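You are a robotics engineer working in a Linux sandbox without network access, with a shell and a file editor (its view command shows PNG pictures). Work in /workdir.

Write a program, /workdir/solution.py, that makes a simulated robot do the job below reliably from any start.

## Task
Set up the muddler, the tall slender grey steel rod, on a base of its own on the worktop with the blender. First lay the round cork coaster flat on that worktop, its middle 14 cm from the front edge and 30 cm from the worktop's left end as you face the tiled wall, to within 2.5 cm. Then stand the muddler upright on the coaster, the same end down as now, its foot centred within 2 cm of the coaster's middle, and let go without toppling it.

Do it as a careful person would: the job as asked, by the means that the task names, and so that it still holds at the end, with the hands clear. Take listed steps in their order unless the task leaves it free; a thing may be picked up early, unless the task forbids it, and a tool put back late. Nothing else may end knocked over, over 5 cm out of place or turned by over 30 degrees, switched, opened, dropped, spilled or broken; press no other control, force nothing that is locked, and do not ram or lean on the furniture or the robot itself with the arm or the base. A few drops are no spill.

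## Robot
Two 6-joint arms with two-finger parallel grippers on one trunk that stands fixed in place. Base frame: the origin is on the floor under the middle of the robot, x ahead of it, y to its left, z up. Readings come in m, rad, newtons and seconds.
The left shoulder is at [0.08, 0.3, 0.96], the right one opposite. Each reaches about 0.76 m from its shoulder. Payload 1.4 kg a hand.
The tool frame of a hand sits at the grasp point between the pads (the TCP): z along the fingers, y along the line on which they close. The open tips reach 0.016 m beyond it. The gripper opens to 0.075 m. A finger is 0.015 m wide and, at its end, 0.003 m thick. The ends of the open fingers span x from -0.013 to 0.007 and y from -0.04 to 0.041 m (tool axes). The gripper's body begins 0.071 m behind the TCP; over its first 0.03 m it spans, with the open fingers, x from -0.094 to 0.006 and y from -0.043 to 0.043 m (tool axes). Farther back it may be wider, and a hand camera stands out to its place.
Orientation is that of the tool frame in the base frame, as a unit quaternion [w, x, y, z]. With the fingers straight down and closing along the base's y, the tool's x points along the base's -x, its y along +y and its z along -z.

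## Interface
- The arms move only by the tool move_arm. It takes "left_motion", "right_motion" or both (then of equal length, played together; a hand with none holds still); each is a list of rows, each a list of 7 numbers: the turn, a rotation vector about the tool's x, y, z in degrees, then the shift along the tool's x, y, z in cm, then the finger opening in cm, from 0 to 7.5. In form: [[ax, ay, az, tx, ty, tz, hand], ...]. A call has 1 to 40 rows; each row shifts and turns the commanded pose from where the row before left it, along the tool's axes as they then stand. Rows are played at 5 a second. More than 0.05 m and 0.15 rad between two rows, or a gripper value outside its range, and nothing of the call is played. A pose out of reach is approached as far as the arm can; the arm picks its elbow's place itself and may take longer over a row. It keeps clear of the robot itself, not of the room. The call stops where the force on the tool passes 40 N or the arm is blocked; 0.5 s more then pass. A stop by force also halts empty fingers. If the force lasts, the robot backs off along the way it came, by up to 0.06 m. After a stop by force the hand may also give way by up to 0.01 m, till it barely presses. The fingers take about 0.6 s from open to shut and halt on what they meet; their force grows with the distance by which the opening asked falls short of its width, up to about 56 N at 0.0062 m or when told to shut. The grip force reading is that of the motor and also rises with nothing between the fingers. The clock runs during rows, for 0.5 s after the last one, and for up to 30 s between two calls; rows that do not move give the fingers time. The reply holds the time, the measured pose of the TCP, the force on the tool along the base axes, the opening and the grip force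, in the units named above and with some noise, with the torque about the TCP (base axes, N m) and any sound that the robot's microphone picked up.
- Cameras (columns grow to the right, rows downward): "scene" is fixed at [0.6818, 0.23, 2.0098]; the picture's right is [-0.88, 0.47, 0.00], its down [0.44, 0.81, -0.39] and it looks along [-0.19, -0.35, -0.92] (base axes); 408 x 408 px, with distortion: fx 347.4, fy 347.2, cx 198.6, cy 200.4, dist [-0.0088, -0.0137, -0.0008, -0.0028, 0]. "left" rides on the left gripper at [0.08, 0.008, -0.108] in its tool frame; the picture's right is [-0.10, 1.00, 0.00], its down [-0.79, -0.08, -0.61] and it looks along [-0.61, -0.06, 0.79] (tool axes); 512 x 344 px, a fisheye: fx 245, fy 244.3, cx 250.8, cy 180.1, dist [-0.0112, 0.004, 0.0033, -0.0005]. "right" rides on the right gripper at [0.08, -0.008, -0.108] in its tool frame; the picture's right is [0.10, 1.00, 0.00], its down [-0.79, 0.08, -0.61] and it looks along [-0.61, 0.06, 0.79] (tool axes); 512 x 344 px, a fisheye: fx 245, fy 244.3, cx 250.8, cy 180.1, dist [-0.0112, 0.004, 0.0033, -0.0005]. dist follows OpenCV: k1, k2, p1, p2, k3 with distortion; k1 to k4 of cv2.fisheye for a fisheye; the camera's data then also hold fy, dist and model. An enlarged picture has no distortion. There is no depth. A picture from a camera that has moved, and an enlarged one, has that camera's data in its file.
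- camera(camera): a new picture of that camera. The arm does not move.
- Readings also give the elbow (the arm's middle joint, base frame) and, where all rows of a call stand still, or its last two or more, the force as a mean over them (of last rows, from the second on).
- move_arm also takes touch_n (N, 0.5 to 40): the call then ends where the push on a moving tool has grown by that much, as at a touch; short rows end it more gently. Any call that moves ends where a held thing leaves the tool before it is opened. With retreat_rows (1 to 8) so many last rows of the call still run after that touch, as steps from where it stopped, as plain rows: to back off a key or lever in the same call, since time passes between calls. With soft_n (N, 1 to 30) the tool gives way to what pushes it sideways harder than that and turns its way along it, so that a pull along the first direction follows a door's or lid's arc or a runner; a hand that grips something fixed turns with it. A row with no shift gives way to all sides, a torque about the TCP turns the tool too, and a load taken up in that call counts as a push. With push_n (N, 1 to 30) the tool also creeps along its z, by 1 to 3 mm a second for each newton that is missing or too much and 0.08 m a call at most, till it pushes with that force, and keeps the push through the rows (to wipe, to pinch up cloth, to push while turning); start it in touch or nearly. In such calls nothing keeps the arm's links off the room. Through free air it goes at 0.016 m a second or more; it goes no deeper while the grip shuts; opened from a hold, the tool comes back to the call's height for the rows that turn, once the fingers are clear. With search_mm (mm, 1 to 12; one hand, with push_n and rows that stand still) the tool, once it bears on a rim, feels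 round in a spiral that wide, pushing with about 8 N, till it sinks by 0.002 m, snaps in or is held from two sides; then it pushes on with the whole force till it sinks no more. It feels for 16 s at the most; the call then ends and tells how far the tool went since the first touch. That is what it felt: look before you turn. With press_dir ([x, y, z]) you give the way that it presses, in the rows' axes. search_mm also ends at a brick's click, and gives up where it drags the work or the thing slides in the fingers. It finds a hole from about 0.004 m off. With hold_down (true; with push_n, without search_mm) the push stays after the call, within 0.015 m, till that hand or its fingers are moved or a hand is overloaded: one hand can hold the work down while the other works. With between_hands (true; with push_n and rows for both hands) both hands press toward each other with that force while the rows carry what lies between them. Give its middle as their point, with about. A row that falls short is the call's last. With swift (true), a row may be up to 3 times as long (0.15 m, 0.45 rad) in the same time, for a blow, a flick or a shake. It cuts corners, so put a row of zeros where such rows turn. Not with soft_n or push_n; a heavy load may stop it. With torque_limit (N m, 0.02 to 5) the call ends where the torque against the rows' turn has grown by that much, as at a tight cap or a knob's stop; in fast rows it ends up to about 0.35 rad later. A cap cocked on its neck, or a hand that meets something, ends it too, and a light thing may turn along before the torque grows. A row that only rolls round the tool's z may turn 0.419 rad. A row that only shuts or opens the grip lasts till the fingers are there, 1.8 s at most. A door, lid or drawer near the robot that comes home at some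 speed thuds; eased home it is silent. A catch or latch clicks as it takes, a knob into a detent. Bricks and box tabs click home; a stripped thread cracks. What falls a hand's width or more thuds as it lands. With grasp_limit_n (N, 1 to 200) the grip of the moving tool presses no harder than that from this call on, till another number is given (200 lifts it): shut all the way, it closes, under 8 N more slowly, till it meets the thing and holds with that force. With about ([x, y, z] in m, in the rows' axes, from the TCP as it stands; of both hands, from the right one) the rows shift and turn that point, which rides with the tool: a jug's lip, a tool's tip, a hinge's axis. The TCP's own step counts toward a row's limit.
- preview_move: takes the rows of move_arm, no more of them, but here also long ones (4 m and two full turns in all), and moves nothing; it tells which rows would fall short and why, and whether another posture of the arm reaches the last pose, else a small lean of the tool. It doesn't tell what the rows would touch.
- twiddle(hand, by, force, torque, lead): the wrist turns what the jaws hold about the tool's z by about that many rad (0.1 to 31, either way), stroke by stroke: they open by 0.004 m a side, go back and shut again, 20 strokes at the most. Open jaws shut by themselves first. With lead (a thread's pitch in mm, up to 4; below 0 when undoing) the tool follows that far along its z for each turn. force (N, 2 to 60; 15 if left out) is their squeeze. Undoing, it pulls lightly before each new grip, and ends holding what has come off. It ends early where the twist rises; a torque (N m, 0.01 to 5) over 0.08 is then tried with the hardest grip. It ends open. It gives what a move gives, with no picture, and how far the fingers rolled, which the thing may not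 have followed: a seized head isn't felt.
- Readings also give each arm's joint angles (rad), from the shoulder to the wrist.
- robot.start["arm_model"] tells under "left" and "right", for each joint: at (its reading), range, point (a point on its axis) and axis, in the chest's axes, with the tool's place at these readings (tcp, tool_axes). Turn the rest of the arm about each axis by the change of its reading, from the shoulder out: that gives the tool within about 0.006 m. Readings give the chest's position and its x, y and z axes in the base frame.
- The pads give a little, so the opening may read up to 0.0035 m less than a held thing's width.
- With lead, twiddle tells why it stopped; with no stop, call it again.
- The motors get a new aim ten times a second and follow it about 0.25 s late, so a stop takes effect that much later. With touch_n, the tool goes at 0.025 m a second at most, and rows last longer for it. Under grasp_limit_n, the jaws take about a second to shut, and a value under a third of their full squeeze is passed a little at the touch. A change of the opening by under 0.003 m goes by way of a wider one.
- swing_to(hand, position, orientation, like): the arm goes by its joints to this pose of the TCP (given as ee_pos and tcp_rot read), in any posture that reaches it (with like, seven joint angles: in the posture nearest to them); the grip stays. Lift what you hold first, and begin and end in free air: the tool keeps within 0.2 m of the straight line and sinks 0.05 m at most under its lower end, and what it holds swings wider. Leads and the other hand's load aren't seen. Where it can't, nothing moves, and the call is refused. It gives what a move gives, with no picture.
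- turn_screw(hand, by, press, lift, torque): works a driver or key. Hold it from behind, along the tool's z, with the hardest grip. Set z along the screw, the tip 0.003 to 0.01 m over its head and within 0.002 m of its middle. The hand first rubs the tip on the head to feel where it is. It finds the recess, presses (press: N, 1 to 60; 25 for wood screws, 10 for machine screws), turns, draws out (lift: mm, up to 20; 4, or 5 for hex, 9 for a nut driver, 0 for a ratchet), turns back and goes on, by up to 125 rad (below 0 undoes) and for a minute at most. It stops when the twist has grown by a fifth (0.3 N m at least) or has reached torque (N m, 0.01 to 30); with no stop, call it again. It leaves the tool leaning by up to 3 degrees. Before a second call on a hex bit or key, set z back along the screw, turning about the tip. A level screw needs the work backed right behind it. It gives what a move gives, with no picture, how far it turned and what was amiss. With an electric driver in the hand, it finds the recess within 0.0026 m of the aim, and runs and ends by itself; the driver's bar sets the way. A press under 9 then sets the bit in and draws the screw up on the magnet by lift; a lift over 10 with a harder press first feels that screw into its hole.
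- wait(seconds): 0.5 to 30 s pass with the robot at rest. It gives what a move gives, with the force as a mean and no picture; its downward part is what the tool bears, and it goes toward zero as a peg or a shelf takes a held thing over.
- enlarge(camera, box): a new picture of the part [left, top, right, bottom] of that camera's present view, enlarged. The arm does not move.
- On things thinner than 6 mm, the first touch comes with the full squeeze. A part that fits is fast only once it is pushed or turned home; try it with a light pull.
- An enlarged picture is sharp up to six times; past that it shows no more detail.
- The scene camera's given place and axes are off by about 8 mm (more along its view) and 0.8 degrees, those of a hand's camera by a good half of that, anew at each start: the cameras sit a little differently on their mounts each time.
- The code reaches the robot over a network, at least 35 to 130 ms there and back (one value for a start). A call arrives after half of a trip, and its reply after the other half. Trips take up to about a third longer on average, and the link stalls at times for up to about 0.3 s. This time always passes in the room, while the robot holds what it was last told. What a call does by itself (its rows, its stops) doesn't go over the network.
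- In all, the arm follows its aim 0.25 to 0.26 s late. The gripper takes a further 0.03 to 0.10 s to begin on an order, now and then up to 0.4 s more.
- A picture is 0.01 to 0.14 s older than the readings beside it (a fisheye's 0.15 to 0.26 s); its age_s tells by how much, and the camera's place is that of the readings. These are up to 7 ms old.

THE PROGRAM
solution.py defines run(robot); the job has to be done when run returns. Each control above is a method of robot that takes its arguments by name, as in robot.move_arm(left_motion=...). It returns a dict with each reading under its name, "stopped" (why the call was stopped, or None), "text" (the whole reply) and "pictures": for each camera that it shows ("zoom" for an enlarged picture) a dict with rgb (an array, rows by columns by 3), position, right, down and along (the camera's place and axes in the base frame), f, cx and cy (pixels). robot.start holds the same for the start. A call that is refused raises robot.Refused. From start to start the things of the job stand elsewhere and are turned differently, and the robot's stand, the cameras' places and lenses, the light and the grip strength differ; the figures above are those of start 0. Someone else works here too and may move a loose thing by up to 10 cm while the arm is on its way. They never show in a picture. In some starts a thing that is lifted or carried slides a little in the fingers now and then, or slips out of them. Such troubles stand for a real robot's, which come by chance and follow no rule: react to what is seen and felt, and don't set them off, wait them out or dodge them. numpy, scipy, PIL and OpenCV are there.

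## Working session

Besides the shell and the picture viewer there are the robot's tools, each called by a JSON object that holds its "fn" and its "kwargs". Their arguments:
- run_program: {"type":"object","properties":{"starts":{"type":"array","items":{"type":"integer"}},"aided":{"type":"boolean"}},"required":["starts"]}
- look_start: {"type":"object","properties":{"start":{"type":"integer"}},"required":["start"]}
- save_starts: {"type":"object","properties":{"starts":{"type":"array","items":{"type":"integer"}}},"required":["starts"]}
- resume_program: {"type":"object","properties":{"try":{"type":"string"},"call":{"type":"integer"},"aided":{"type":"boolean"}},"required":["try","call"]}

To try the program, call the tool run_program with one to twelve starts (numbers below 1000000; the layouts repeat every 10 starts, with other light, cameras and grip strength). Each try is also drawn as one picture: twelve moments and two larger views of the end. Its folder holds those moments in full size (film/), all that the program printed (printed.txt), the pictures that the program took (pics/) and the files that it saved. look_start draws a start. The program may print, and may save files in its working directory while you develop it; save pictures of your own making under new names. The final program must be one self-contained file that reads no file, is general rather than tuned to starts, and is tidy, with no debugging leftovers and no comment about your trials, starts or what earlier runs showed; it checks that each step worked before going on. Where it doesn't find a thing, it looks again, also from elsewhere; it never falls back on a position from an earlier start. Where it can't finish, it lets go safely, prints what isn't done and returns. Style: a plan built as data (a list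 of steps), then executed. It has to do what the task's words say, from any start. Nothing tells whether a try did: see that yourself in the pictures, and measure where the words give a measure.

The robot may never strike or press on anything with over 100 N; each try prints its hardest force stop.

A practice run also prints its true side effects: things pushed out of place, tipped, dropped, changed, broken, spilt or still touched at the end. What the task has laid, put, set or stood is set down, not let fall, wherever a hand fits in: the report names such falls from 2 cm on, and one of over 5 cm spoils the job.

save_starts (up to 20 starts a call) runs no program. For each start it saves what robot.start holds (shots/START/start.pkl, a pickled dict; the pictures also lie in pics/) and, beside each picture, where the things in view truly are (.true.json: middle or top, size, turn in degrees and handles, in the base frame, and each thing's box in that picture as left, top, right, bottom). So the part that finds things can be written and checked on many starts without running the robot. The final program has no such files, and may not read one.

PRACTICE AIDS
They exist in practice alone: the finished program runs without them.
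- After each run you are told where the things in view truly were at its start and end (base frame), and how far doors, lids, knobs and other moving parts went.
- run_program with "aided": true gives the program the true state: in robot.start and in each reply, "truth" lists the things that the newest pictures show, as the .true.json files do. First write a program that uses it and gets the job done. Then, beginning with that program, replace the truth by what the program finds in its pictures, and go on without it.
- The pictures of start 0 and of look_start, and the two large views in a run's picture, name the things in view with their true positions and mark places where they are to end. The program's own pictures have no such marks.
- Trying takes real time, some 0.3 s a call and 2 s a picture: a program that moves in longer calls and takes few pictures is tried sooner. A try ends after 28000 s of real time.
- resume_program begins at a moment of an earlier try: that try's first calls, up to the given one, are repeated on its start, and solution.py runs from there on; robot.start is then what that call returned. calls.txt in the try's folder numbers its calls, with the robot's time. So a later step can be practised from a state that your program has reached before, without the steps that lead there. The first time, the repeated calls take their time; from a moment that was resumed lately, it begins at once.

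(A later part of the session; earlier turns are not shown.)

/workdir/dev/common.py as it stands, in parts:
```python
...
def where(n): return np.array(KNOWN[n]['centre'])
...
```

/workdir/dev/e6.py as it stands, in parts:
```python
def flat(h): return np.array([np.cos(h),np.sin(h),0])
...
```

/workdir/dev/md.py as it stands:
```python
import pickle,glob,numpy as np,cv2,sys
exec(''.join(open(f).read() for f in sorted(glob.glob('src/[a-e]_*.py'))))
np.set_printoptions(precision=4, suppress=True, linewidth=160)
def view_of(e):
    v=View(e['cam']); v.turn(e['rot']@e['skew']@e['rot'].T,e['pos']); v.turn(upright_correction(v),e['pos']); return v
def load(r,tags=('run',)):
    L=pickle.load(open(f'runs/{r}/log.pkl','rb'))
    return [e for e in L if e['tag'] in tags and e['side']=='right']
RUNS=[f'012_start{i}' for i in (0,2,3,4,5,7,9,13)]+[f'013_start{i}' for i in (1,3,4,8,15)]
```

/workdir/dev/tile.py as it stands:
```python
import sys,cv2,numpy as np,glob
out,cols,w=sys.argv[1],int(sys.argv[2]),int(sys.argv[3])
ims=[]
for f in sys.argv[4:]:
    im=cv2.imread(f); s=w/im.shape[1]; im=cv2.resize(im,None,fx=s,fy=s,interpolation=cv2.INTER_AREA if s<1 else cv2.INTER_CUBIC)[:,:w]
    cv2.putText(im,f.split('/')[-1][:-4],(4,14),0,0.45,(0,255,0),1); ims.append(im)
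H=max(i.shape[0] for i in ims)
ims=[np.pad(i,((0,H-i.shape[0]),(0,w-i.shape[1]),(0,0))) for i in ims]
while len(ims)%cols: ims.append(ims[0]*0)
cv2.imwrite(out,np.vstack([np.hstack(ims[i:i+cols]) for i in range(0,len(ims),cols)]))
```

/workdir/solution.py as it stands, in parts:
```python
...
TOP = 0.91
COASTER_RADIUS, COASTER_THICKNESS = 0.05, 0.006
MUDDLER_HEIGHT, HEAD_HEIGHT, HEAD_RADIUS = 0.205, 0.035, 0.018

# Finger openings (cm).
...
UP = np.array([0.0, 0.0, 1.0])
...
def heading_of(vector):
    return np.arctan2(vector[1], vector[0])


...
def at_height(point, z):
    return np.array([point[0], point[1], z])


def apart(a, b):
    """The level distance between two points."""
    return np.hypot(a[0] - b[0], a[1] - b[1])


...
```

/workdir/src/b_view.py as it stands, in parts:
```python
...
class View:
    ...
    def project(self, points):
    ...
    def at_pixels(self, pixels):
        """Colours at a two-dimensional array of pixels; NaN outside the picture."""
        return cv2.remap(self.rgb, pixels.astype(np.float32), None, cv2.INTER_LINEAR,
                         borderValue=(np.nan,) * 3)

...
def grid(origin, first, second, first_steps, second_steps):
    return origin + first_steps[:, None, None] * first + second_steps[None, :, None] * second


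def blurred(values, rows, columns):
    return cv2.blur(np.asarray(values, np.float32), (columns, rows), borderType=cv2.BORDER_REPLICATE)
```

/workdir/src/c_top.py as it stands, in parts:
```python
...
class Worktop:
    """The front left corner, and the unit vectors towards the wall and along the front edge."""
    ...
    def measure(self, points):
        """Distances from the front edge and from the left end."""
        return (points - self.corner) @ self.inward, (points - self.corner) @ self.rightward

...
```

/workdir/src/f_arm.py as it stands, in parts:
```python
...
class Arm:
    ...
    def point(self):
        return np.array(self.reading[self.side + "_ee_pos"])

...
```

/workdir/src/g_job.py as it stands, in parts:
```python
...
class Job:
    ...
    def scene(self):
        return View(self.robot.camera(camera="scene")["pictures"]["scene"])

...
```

```bash
cd /workdir && cat > src/e_muddler.py <<'EOF'

# ---------------------------------------------------------------- the muddler

def muddler_radius(height):
    return np.interp(height, *MUDDLER_PROFILE)


def red_lightness(colours):
    """Tiles, wall and the red bottle are all lighter than the steel's flanks in red."""
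    return np.log(colours[..., 0] + 0.08)


def rod_likeness(view, feet):
    """For a row of places on the worktop: how well the picture shows the muddler's outline there (0 to 1)."""
    away = (feet - view.position) * [1, 1, 0]
    distance = np.linalg.norm(away, axis=-1, keepdims=True)
    sideways = np.cross(away / distance, UP)[:, None]
    margin = 1.8 * distance / view.focal[0]

    def colours(heights, offsets):
        return view.colours(feet[:, None] + heights[:, None] * UP + offsets[..., None] * sideways)

    def flanks(heights):
        radii = muddler_radius(np.minimum(heights, 0.19))
        rises = []
        for sign in (-1, 1):
            inside, outside = (colours(heights, sign * (radii + gap)) for gap in (-margin, margin))
            grey = (inside[..., 0] + 0.05) < 1.8 * (inside[..., 1] + 0.05)
            rises.append(np.nan_to_num(np.tanh((red_lightness(outside) - red_lightness(inside)) / 0.15)) * grey)
        return np.minimum(*rises).mean(1)

    shaft = flanks(np.linspace(0.07, 0.18, 12))
    head = flanks(np.array([0.012, 0.018, 0.024]))
    goes_on = np.maximum(flanks(np.array([0.225, 0.235, 0.245])), 0)
    return np.maximum(0.8 * shaft + 0.2 * head - 0.4 * goes_on, 0)


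def find_muddler(views, near, reach, allowed):
    """The place within reach of a point where the pictures agree on the muddler's foot, or None."""
    steps = np.arange(-reach, reach, 0.003)
    feet = grid(near, flat(0.0), flat(np.pi / 2), steps, steps)
    candidates = allowed(feet)
    scores = np.zeros((len(views), *candidates.shape), np.float32)
    for score, view in zip(scores, views):
        score[candidates] = rod_likeness(view, feet[candidates])
        score += 3 * cv2.dilate(score, np.ones((5, 5), np.uint8))
    agreed = np.sort(scores / 4, axis=0)[-2:].mean(0) + 0.2 * scores.mean(0) / 4
    find_muddler.info = agreed, scores / 4, feet
    return feet[np.unravel_index(agreed.argmax(), agreed.shape)] if agreed.max() > 0.5 else None


def fit_muddler(view, guess, range_doubt):
    """Fit the outline near the guess. Gives the middle of the foot and the share of the outline that was seen."""
    foot = np.array(guess, float)
    away = flat(heading_of(foot - view.position))
    sideways = np.cross(away, UP)
    heights = np.tile(np.linspace(0.05, 0.185, 28), 2)
    signs = np.repeat([-1, 1], 28)
    flanks = heights[:, None] * UP + (signs * muddler_radius(heights))[:, None] * sideways
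    top = MUDDLER_HEIGHT * UP - 0.007 * away + np.outer([-0.005, 0.005], sideways)
    collar = HEAD_HEIGHT * UP - 0.0165 * away + np.outer([-0.005, 0.005], sideways)
    outline = np.vstack([flanks, top, collar])
    lighter = np.vstack([signs[:, None] * sideways, np.tile(UP, (4, 1))])
    on_flank = np.arange(len(outline)) < len(flanks)
    per_metre = view.focal[0] / apart(foot, view.position)
    for across, along in ((0.006, 0.022), (0.004, 0.012), (0.003, 0.006)):
        pixels = view.project(foot + outline)
        normal = view.project(foot + outline + 0.001 * lighter) - pixels
        normal /= np.linalg.norm(normal, axis=1, keepdims=True)
        offsets = np.maximum(np.where(on_flank, across, along) * per_metre, 3)[:, None] * np.linspace(-1, 1, 41)
        light = red_lightness(view.at_pixels(pixels[:, None] + offsets[..., None] * normal[:, None]))
        linear = blurred(np.exp(light), 1, 5)
        rise = np.nan_to_num(linear[:, 4:] - linear[:, :-4], nan=0.0)
        best = rise.argmax(1) + 2
        edge = pixels + offsets[np.arange(len(best)), best][:, None] * normal
        sides = red_lightness(view.at_pixels(edge[:, None] + np.array([-2.0, 2.0])[:, None] * normal[:, None]))
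        clear = sides[:, 1] - sides[:, 0] > 0.12

        def misses(point):
            return ((view.project(point + outline) - edge) * normal).sum(1)

        def residuals(point):
            doubts = [(point - guess) @ away / range_doubt, (point[2] - guess[2]) / 0.012]
            return np.append(clear * np.where(on_flank, 0.5, 1.0) * misses(point), doubts)

        foot = least_squares(residuals, foot, loss="soft_l1", f_scale=0.7, x_scale=0.01).x
    return foot, np.mean((clear & (np.abs(misses(foot)) < max(1.0, 0.0012 * per_metre)))[on_flank])
EOF
python - <<'EOF'
import re
s=open('/workdir/src/a_head.py').read()
s=s.replace("MUDDLER_HEIGHT, HEAD_HEIGHT, HEAD_RADIUS = 0.205, 0.035, 0.018\n","""MUDDLER_HEIGHT, HEAD_HEIGHT, HEAD_RADIUS = 0.205, 0.031, 0.0175
MUDDLER_PROFILE = ((HEAD_HEIGHT, 0.033, 0.06, 0.085, 0.11, 0.14, 0.17, 0.183, 0.195),
                   (HEAD_RADIUS, 0.0165, 0.0145, 0.0126, 0.0115, 0.0125, 0.0139, 0.0141, 0.0122))
""")
open('/workdir/src/a_head.py','w').write(s)
EOF
cat > dev/t5.py <<'EOF'
exec(open('dev/md.py').read())
import time
ims=[]
for r in RUNS:
    E=load(r); V=[view_of(e) for e in E]
    T=E[0]['truth']; m=at_height(T['steel muddler']['centre'],TOP); w=T['left back bar worktop']['top']
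    W=Worktop(np.array([w[0]-0.31,w[1]+0.298,TOP]),flat(0.),flat(-np.pi/2))
    def allowed(p):
        u,v=W.measure(p); return (u>0.05)&(u<0.48)&(v>0.05)&(v<0.72)
    t=time.time(); f=find_muddler(V[:3],W.point(0.27,0.4),0.36,allowed); ag,sc,feet=find_muddler.info
    far=np.linalg.norm(feet-m,axis=-1)>0.04
    s=f"{r:12s} {time.time()-t:.1f}s best {ag.max():.2f} rival {ag[far].max():.2f} per-view {sc[:,~far].max(1).round(2)} err {f is not None and ((f-m)[:2]*1000).round(0)}"
    ims.append(np.uint8(np.clip(np.moveaxis(sc,0,-1),0,1)*255)[::-1,::-1])
    g=f
    for e,v in list(zip(E,V))[3:]:
        if g is None: break
        m=at_height(e['truth']['steel muddler']['centre'],TOP); a=flat(heading_of(m-v.position))
        g,seen=fit_muddler(v,g,0.015); d=g-m
        s+=f" | {d@a*1000:.0f},{d@np.cross(a,UP)*1000:.0f},{d[2]*1000:.0f} s{seen:.2f}"
    print(s)
while len(ims)%5: ims.append(ims[0]*0)
cv2.imwrite('dev/a.png',np.vstack([np.hstack(ims[i:i+5]) for i in range(0,len(ims),5)]))
EOF
python dev/t5.py
```

```text
012_start0   2.5s best 1.19 rival 0.97 per-view [1.   1.   0.99] err [-5. -2.] | 2,-2,-11 s1.00 | 4,-1,-9 s1.00 | 1,-1,-11 s0.86
012_start2   2.6s best 1.16 rival 0.83 per-view [0.99 1.   0.96] err [ 9. -3.] | 1,-1,9 s0.86 | -5,1,20 s0.95 | -6,1,32 s0.91
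012_start3   2.5s best 1.11 rival 0.87 per-view [0.91 0.73 0.99] err [-1. -7.] | 9,2,-2 s0.80 | 9,2,-1 s0.82 | 7,2,-3 s0.71
012_start4   2.7s best 1.19 rival 0.96 per-view [1.   0.99 0.93] err [ 9. -4.] | 9,5,3 s1.00 | 10,6,2 s1.00 | 10,5,3 s1.00
012_start5   2.6s best 1.18 rival 1.04 per-view [1.   0.93 0.98] err [12. -3.] | -4,2,8 s0.96 | -4,2,8 s0.96 | -2,2,-1 s0.88
012_start7   2.5s best 1.15 rival 0.91 per-view [0.98 0.93 0.95] err [6. 7.] | -10,-6,13 s0.95 | -10,-3,15 s0.91 | -11,-3,31 s0.71
012_start9   2.3s best 1.19 rival 0.87 per-view [0.94 1.   0.99] err [ 7. -2.] | -5,1,3 s0.66 | -4,4,4 s0.86 | -6,1,6 s0.91
012_start13  2.5s best 1.07 rival 0.83 per-view [0.84 0.8  0.98] err [-1. -7.] | 6,2,-1 s0.80 | 7,3,0 s0.70 | 6,2,-3 s0.70
013_start1   2.1s best 1.17 rival 0.92 per-view [0.9  1.   0.97] err [-1.  1.] | -9,-2,-16 s0.70 | -1,-3,-12 s0.71 | -0,-4,-12 s0.73
013_start3   1.7s best 1.12 rival 0.88 per-view [0.93 0.77 0.99] err [ 5. -4.] | 8,2,-2 s0.80 | 9,1,-0 s0.82 | 7,1,-3 s0.71
013_start4   2.3s best 1.19 rival 0.94 per-view [1.   0.99 0.89] err [ 6. -4.] | 15,4,-1 s0.95 | 11,4,-1 s0.82 | -110,1,28 s0.12
013_start8   1.7s best 1.19 rival 0.96 per-view [1.   0.99 0.98] err [ 0. -1.] | -1,-5,3 s0.96 | 0,-5,6 s0.98 | 1,-5,2 s0.93
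013_start15  1.8s best 1.16 rival 1.00 per-view [0.99 0.87 0.97] err [9. 0.] | 4,-4,9 s0.95 | 4,-2,9 s0.84 | 6,-4,7 s0.80
```

View /workdir/dev/a.png

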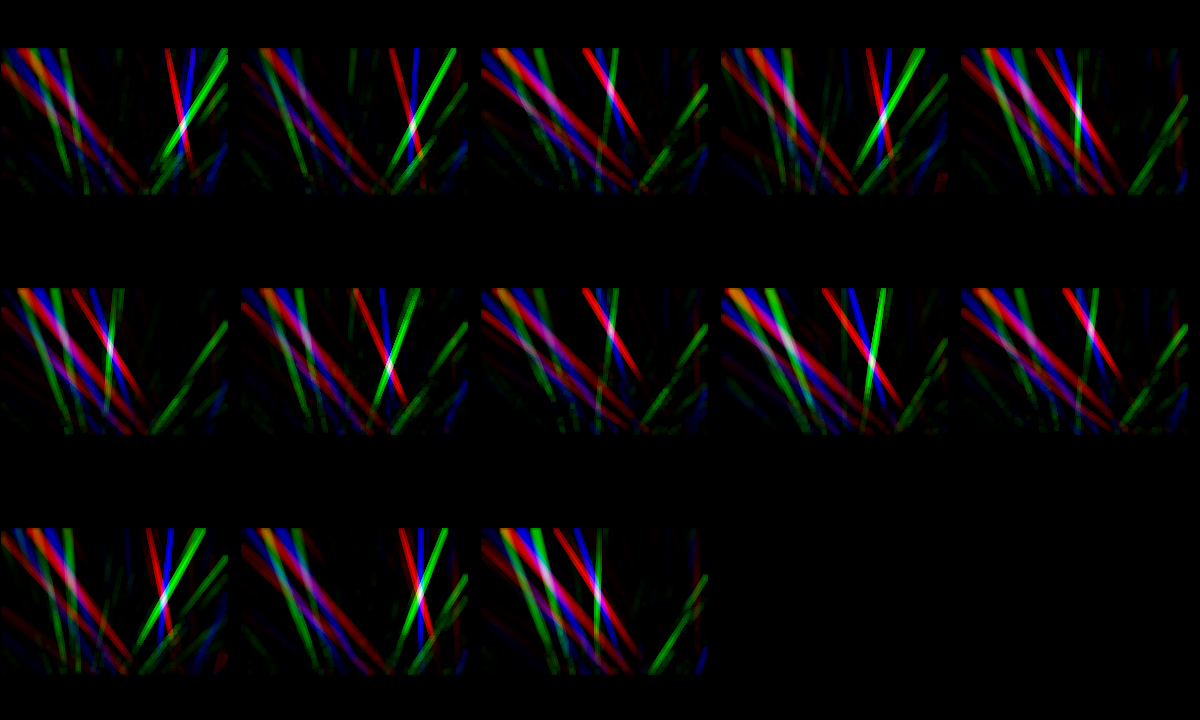

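```bash
cd /workdir && python - <<'EOF'
s=open('src/e_muddler.py').read()
a=s.index("    def colours(heights, offsets):"); b=s.index("def fit_muddler")
s=s[:a]+'''    def colours(heights, offsets):
        return view.colours(feet[:, None] + heights[:, None] * UP + offsets[..., None] * sideways)

    def step_up(darker, lighter):
        return np.nan_to_num(np.tanh((red_lightness(lighter) - red_lightness(darker)) / 0.15))

    def flank(sign):
        heights = np.linspace(0.07, 0.18, 12)
        inside, outside = (colours(heights, sign * (muddler_radius(heights) + gap)) for gap in (-margin, margin))
        return step_up(inside, outside) * (inside[..., 0] + 0.05 < 1.8 * (inside[..., 1] + 0.05))

    def band(height):
        return colours(np.full(5, height), np.linspace(-0.011, 0.011, 5)[None])

    shaft = np.minimum(flank(-1), flank(1)).mean(1)
    ends = step_up(band(0.175), band(0.235))[:, [0, -1]].min(1)
    black_head = step_up(1.3 * band(0.015), band(0.06)).mean(1)
    return np.maximum(shaft, 0) * (0.2 + 0.5 * np.maximum(ends, 0) + 0.3 * np.maximum(black_head, 0))


def find_muddler(views, near, reach, allowed):
    """The place within reach of a point where the pictures agree on the muddler's foot, or None."""
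    steps = np.arange(-reach, reach, 0.003)
    feet = grid(near, flat(0.0), flat(np.pi / 2), steps, steps)
    candidates = allowed(feet)
    scores = np.zeros((len(views), *candidates.shape), np.float32)
    for score, view in zip(scores, views):
        score[candidates] = rod_likeness(view, feet[candidates])
        score[:] = 0.25 * score + 0.75 * cv2.dilate(score, np.ones((5, 5), np.uint8))
    agreed = scores.mean(0)
    find_muddler.info = agreed, scores, feet
    return feet[np.unravel_index(agreed.argmax(), agreed.shape)] if agreed.max() > 0.5 else None


'''+s[b:]
open('src/e_muddler.py','w').write(s)
s=open('dev/t5.py').read()
s=s.replace("far=np.linalg.norm(feet-m,axis=-1)>0.04","far=np.linalg.norm(feet-m,axis=-1)>0.04; bl=W.measure(feet)[1]<0.32")
s=s.replace("rival {ag[far].max():.2f}","rival {ag[far].max():.2f} blender {ag[bl].max():.2f}")
open('dev/t5.py','w').write(s)
EOF
python dev/t5.py | cut -c1-110
```

```text
012_start0   2.3s best 0.87 rival 0.51 blender 0.32 per-view [0.9  0.91 0.97] err [-8. -2.] | 2,-2,-11 s1.00 |
012_start2   2.2s best 0.95 rival 0.56 blender 0.45 per-view [0.99 0.99 0.92] err [12. -3.] | 1,-1,9 s0.88 | -
012_start3   2.2s best 0.86 rival 0.57 blender 0.43 per-view [0.95 0.83 0.98] err [-1. -7.] | 9,2,-2 s0.80 | 9
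012_start4   1.7s best 0.94 rival 0.55 blender 0.45 per-view [0.99 0.97 0.9 ] err [ 9. -4.] | 9,5,3 s1.00 | 10
012_start5   1.7s best 0.94 rival 0.75 blender 0.49 per-view [0.99 0.9  0.98] err [15. -3.] | -3,2,8 s0.98 | -
012_start7   2.1s best 0.92 rival 0.57 blender 0.48 per-view [0.96 0.91 0.93] err [9. 7.] | -10,-6,13 s0.95 | 
012_start9   2.1s best 0.91 rival 0.54 blender 0.43 per-view [0.92 0.95 0.96] err [10. -2.] | -5,1,3 s0.68 | -
012_start13  2.2s best 0.82 rival 0.55 blender 0.38 per-view [0.86 0.78 0.96] err [-4. -7.] | 6,3,-1 s0.80 | 7
013_start1   1.5s best 0.83 rival 0.42 blender 0.33 per-view [0.86 0.98 0.91] err [-7. -2.] | -9,-2,-16 s0.70 
013_start3   1.4s best 0.89 rival 0.58 blender 0.44 per-view [0.97 0.85 0.98] err [-1. -7.] | 8,2,-2 s0.80 | 1
013_start4   1.5s best 0.92 rival 0.52 blender 0.41 per-view [0.96 0.98 0.83] err [ 6. -4.] | 15,4,-1 s0.95 | 
013_start8   1.6s best 0.95 rival 0.54 blender 0.42 per-view [0.99 0.99 0.97] err [-3. -1.] | -1,-5,3 s0.96 | 
013_start15  1.8s best 0.88 rival 0.65 blender 0.65 per-view [0.98 0.82 0.96] err [12.  0.] | 4,-4,9 s0.95 | 4
```

View /workdir/dev/a.png

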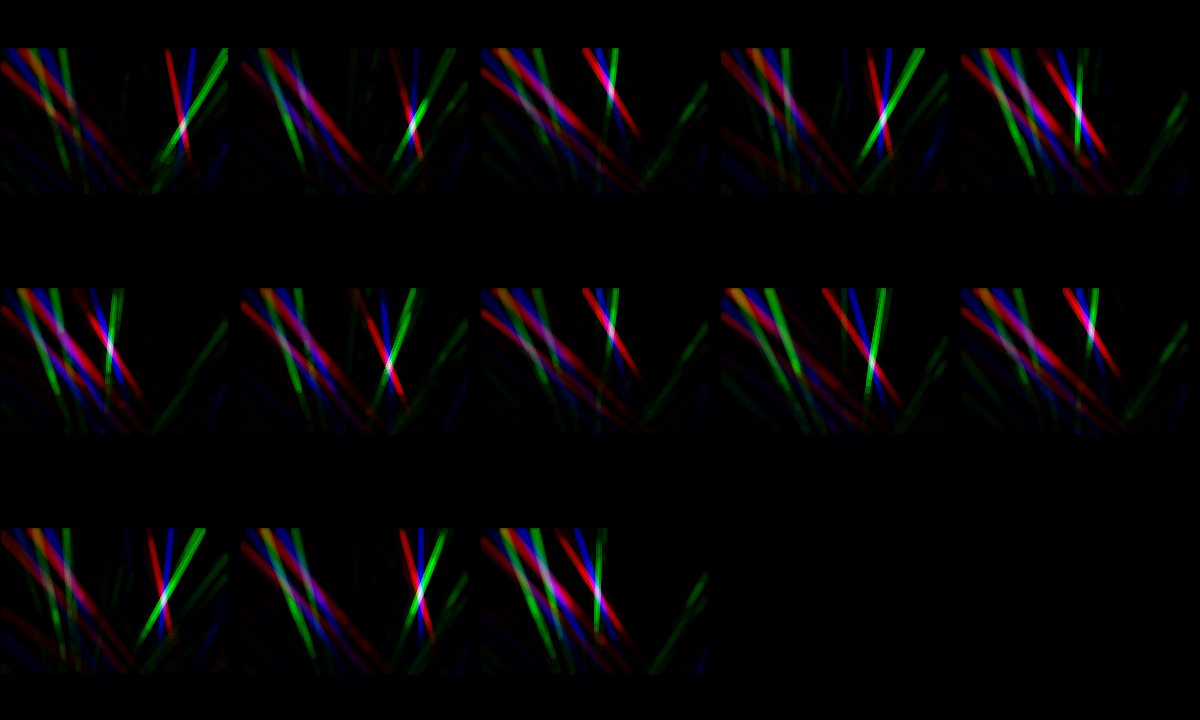

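```bash
cd /workdir && cat > dev/v4.py <<'EOF'
import pickle,sys,numpy as np,cv2
rows=[]
for r in ['006_start2','006_start3']:
    L=pickle.load(open(f'runs/{r}/log.pkl','rb'))
    print([(e['tag'],e['side']) for e in L][-12:])
    ims=[np.asarray(e['cam']['rgb'])[::-1,::-1,::-1] for e in L if e['tag'] in('above','down','done','doneR')]
    rows.append(np.hstack(ims))
cv2.imwrite('dev/a.png',np.vstack(rows))
EOF
python dev/v4.py
```

```text
[('watch', 'left'), ('near0.13', 'right'), ('near0.05', 'right'), ('near0.0', 'right'), ('lifted', 'right'), ('above', 'left'), ('aboveR', 'right'), ('down', 'left'), ('down_scene', 'scene'), ('done', 'left'), ('doneR', 'right'), ('end', 'scene')]
[('watch', 'left'), ('near0.13', 'right'), ('near0.05', 'right'), ('near0.0', 'right'), ('lifted', 'right'), ('above', 'left'), ('aboveR', 'right'), ('down', 'left'), ('down_scene', 'scene'), ('done', 'left'), ('doneR', 'right'), ('end', 'scene')]
```

View /workdir/dev/a.png

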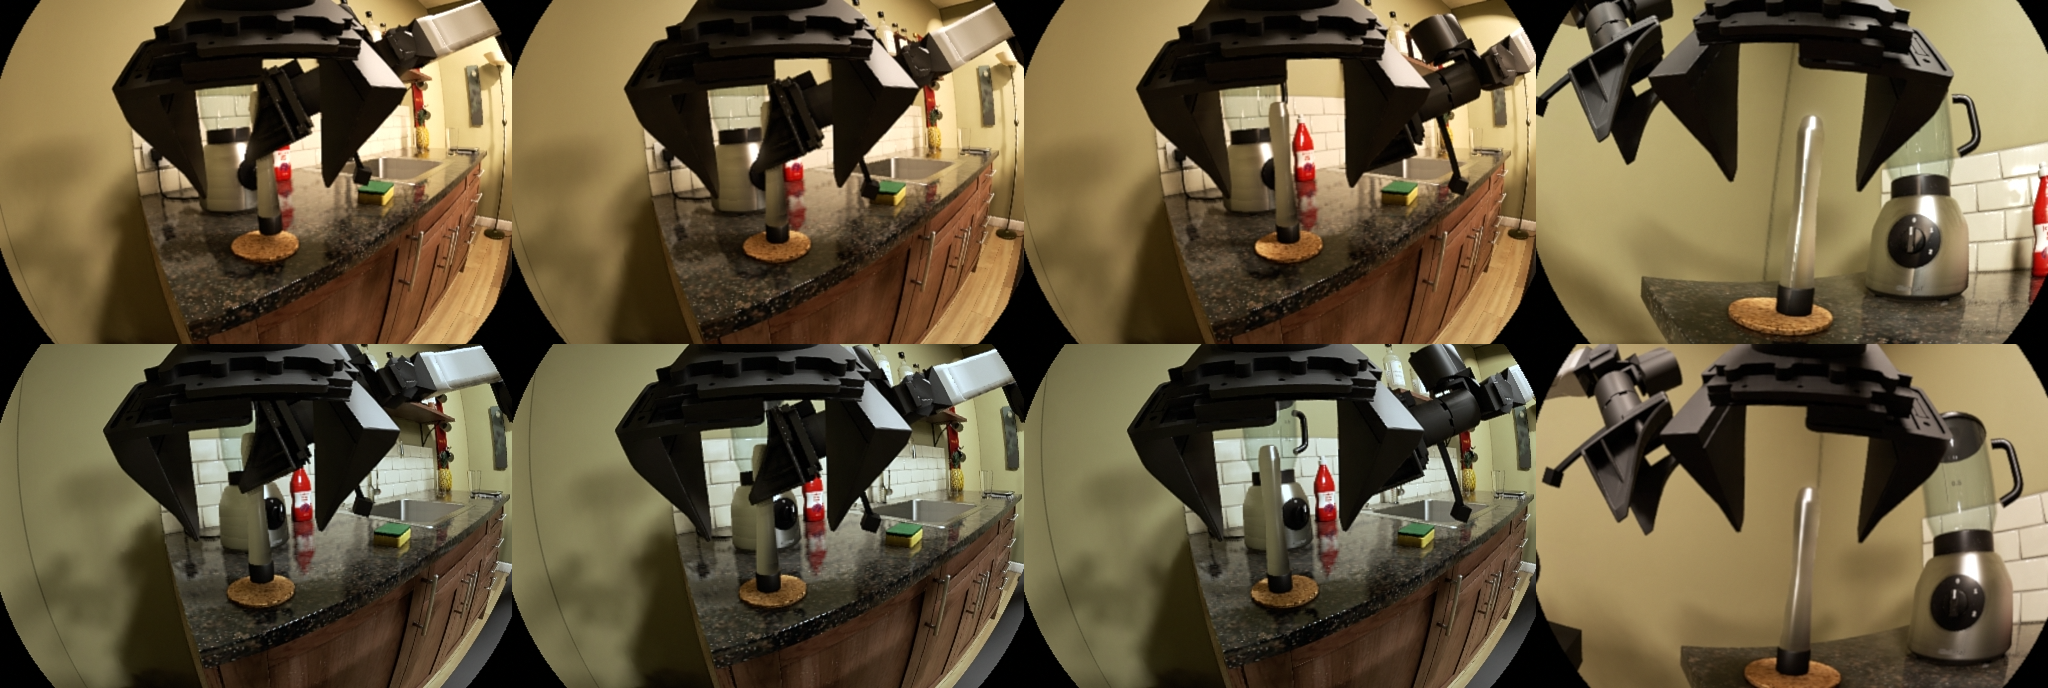

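```bash
cd /workdir && cat dev/t1.py; python dev/t1.py 2>&1 | tail -25; python - <<'EOF'
import json,glob
f=sorted(glob.glob('/workdir/shots/0/**/*scene.true.json',recursive=True))[0]
j=json.load(open(f)); j=j if isinstance(j,list) else j.get('things',j)
for t in j:
    if 'worktop' in t['name'] or 'coaster' in t['name'] or 'sponge' in t['name']: print(t)
EOF
```

```text
import pickle,json,time,sys
exec(''.join(open(f'src/{n}.py').read() for n in ('a_head','b_view','c_top','d_coaster')))
np.set_printoptions(precision=1,suppress=True,linewidth=160)
def tr(n): return {t['name']:t for t in json.load(open(f'shots/{n}/pics/000_scene.true.json'))['things']}
LAY={}
for n in range(60):
    for k,t in tr(n).items(): LAY.setdefault(n%10,{}).setdefault(k,t)
E=[]
for n in range(60):
    v=View(pickle.load(open(f'shots/{n}/start.pkl','rb'))['pictures']['scene']); T=dict(LAY[n%10]); T.update(tr(n)); t=time.time()
    w=find_worktop(v)
    if w is None: print(n,'no worktop'); continue
    c=find_coaster(v,w.point(0.25,0.3)+0.006*UP,0.4,w.under)
    top=T['left back bar worktop']['top']; corner=np.array([top[0]-0.31,top[1]+0.3,0.91]); ct=np.array(T['coaster']['centre'])
    if c is None: print(n,'no coaster',find_coaster.info); continue
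    e=(np.array(w.measure(c))-[ct[0]-corner[0],corner[1]-ct[1]])*1000; E.append([*e,*(np.array(w.measure(v.position))*1000)])
    if np.abs(e).max()>4.5 or w.strength<0.22 or find_coaster.info[1]<0.7: print(n,'rel',e,'abs',(c-ct)[:2]*1000,'yaw %.1f'%np.degrees(heading_of(w.inward)),'str %.2f'%w.strength,find_coaster.info,np.array(w.measure(v.position))*100,'%.1fs'%(time.time()-t))
E=np.array(E); print(E[:,:2].mean(0),E[:,:2].std(0),np.abs(E[:,:2]).max(0))
print(E[np.argsort(E[:,2])][:,[2,0]].T[:,:16]); print(E[np.argsort(E[:,3])][:,[3,1]].T[:,:12])
3 rel [-2.   5.6] abs [ 8.3 -9.3] yaw 0.4 str 0.27 (0.23, 0.69) [18.3 61.9] 0.3s
23 rel [1.8 2.2] abs [-8.2 -2.3] yaw -0.6 str 0.19 (0.19, 0.53) [39.5 41.2] 0.4s
33 rel [-0.3  2.6] abs [ 0.7 -1.6] yaw -0.0 str 0.45 (0.19, 0.68) [-11.1  43.7] 0.4s
43 rel [2.3 3.4] abs [14.7 -1.1] yaw 0.4 str 0.50 (0.2, 0.54) [-10.6  17.5] 0.4s
48 rel [1.8 5.9] abs [6.8 8.1] yaw -0.0 str 0.35 (0.26, 1.0) [27.4 -0.4] 0.3s
53 rel [-0.7  1. ] abs [-3.3  8.5] yaw 0.6 str 0.26 (0.17, 0.65) [13.6 42.2] 0.4s
[-0.7  2.3] [1.6 1.6] [4.3 5.9]
[[-288.8 -245.  -230.1 -219.3 -192.  -139.9 -134.4 -131.8 -131.1 -127.1 -111.2 -106.2 -103.7 -102.2 -100.6  -89. ]
 [   3.3   -1.1   -0.    -3.2    0.8   -3.2    0.2   -0.6    3.1    1.1   -0.3    2.3   -2.    -0.9   -1.4   -1.2]]
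[[-174.3 -103.7  -77.5  -69.1  -63.8  -57.1  -55.1  -52.9  -50.   -12.3   -4.4   -4.1]
 [   2.     1.8    2.5    4.1    3.4    1.6   -1.4    1.5    1.5    3.1    5.9   -2.6]]
{'name': 'coaster', 'centre': [0.455, 0.157, 0.913], 'size': [0.1, 0.1, 0.006], 'yaw': -144.0, 'tilt': 0, 'foot_top_z': [0.91, 0.916], 'box': [229, 270, 262, 303]}
{'name': 'left back bar worktop', 'top': [0.688, -0.073, 0.91], 'size': [0.597, 0.596], 'yaw': -90.0}
{'name': 'sponge', 'centre': [0.49, -0.23, 0.926], 'corners': [[0.531, -0.266, 0.913], [0.507, -0.179, 0.913], [0.449, -0.194, 0.913], [0.473, -0.281, 0.939]], 'top_z': 0.942, 'box': [162, 174, 194, 205]}
```

```bash
cd /workdir && ls start0/pics pics | head -30; python dev/tile.py dev/a.png 1 1100 start0/pics/000_scene.png; cat start0/pics/000_scene.json | head -c 1500
```

```text
pics:

start0/pics:
000_left.json
000_left.png
000_right.json
000_right.png
000_scene.json
000_scene.png
{"position": [0.6818, 0.23, 2.0098], "right": [-0.8807, 0.4737, 0.0], "down": [0.4358, 0.8102, -0.3919], "along": [-0.1856, -0.3451, -0.92], "f": 347.4, "cx": 198.6, "cy": 200.4, "fy": 347.2, "dist": [-0.0088, -0.0137, -0.0008, -0.0028, 0], "model": "radial", "age_s": 0.046}
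```

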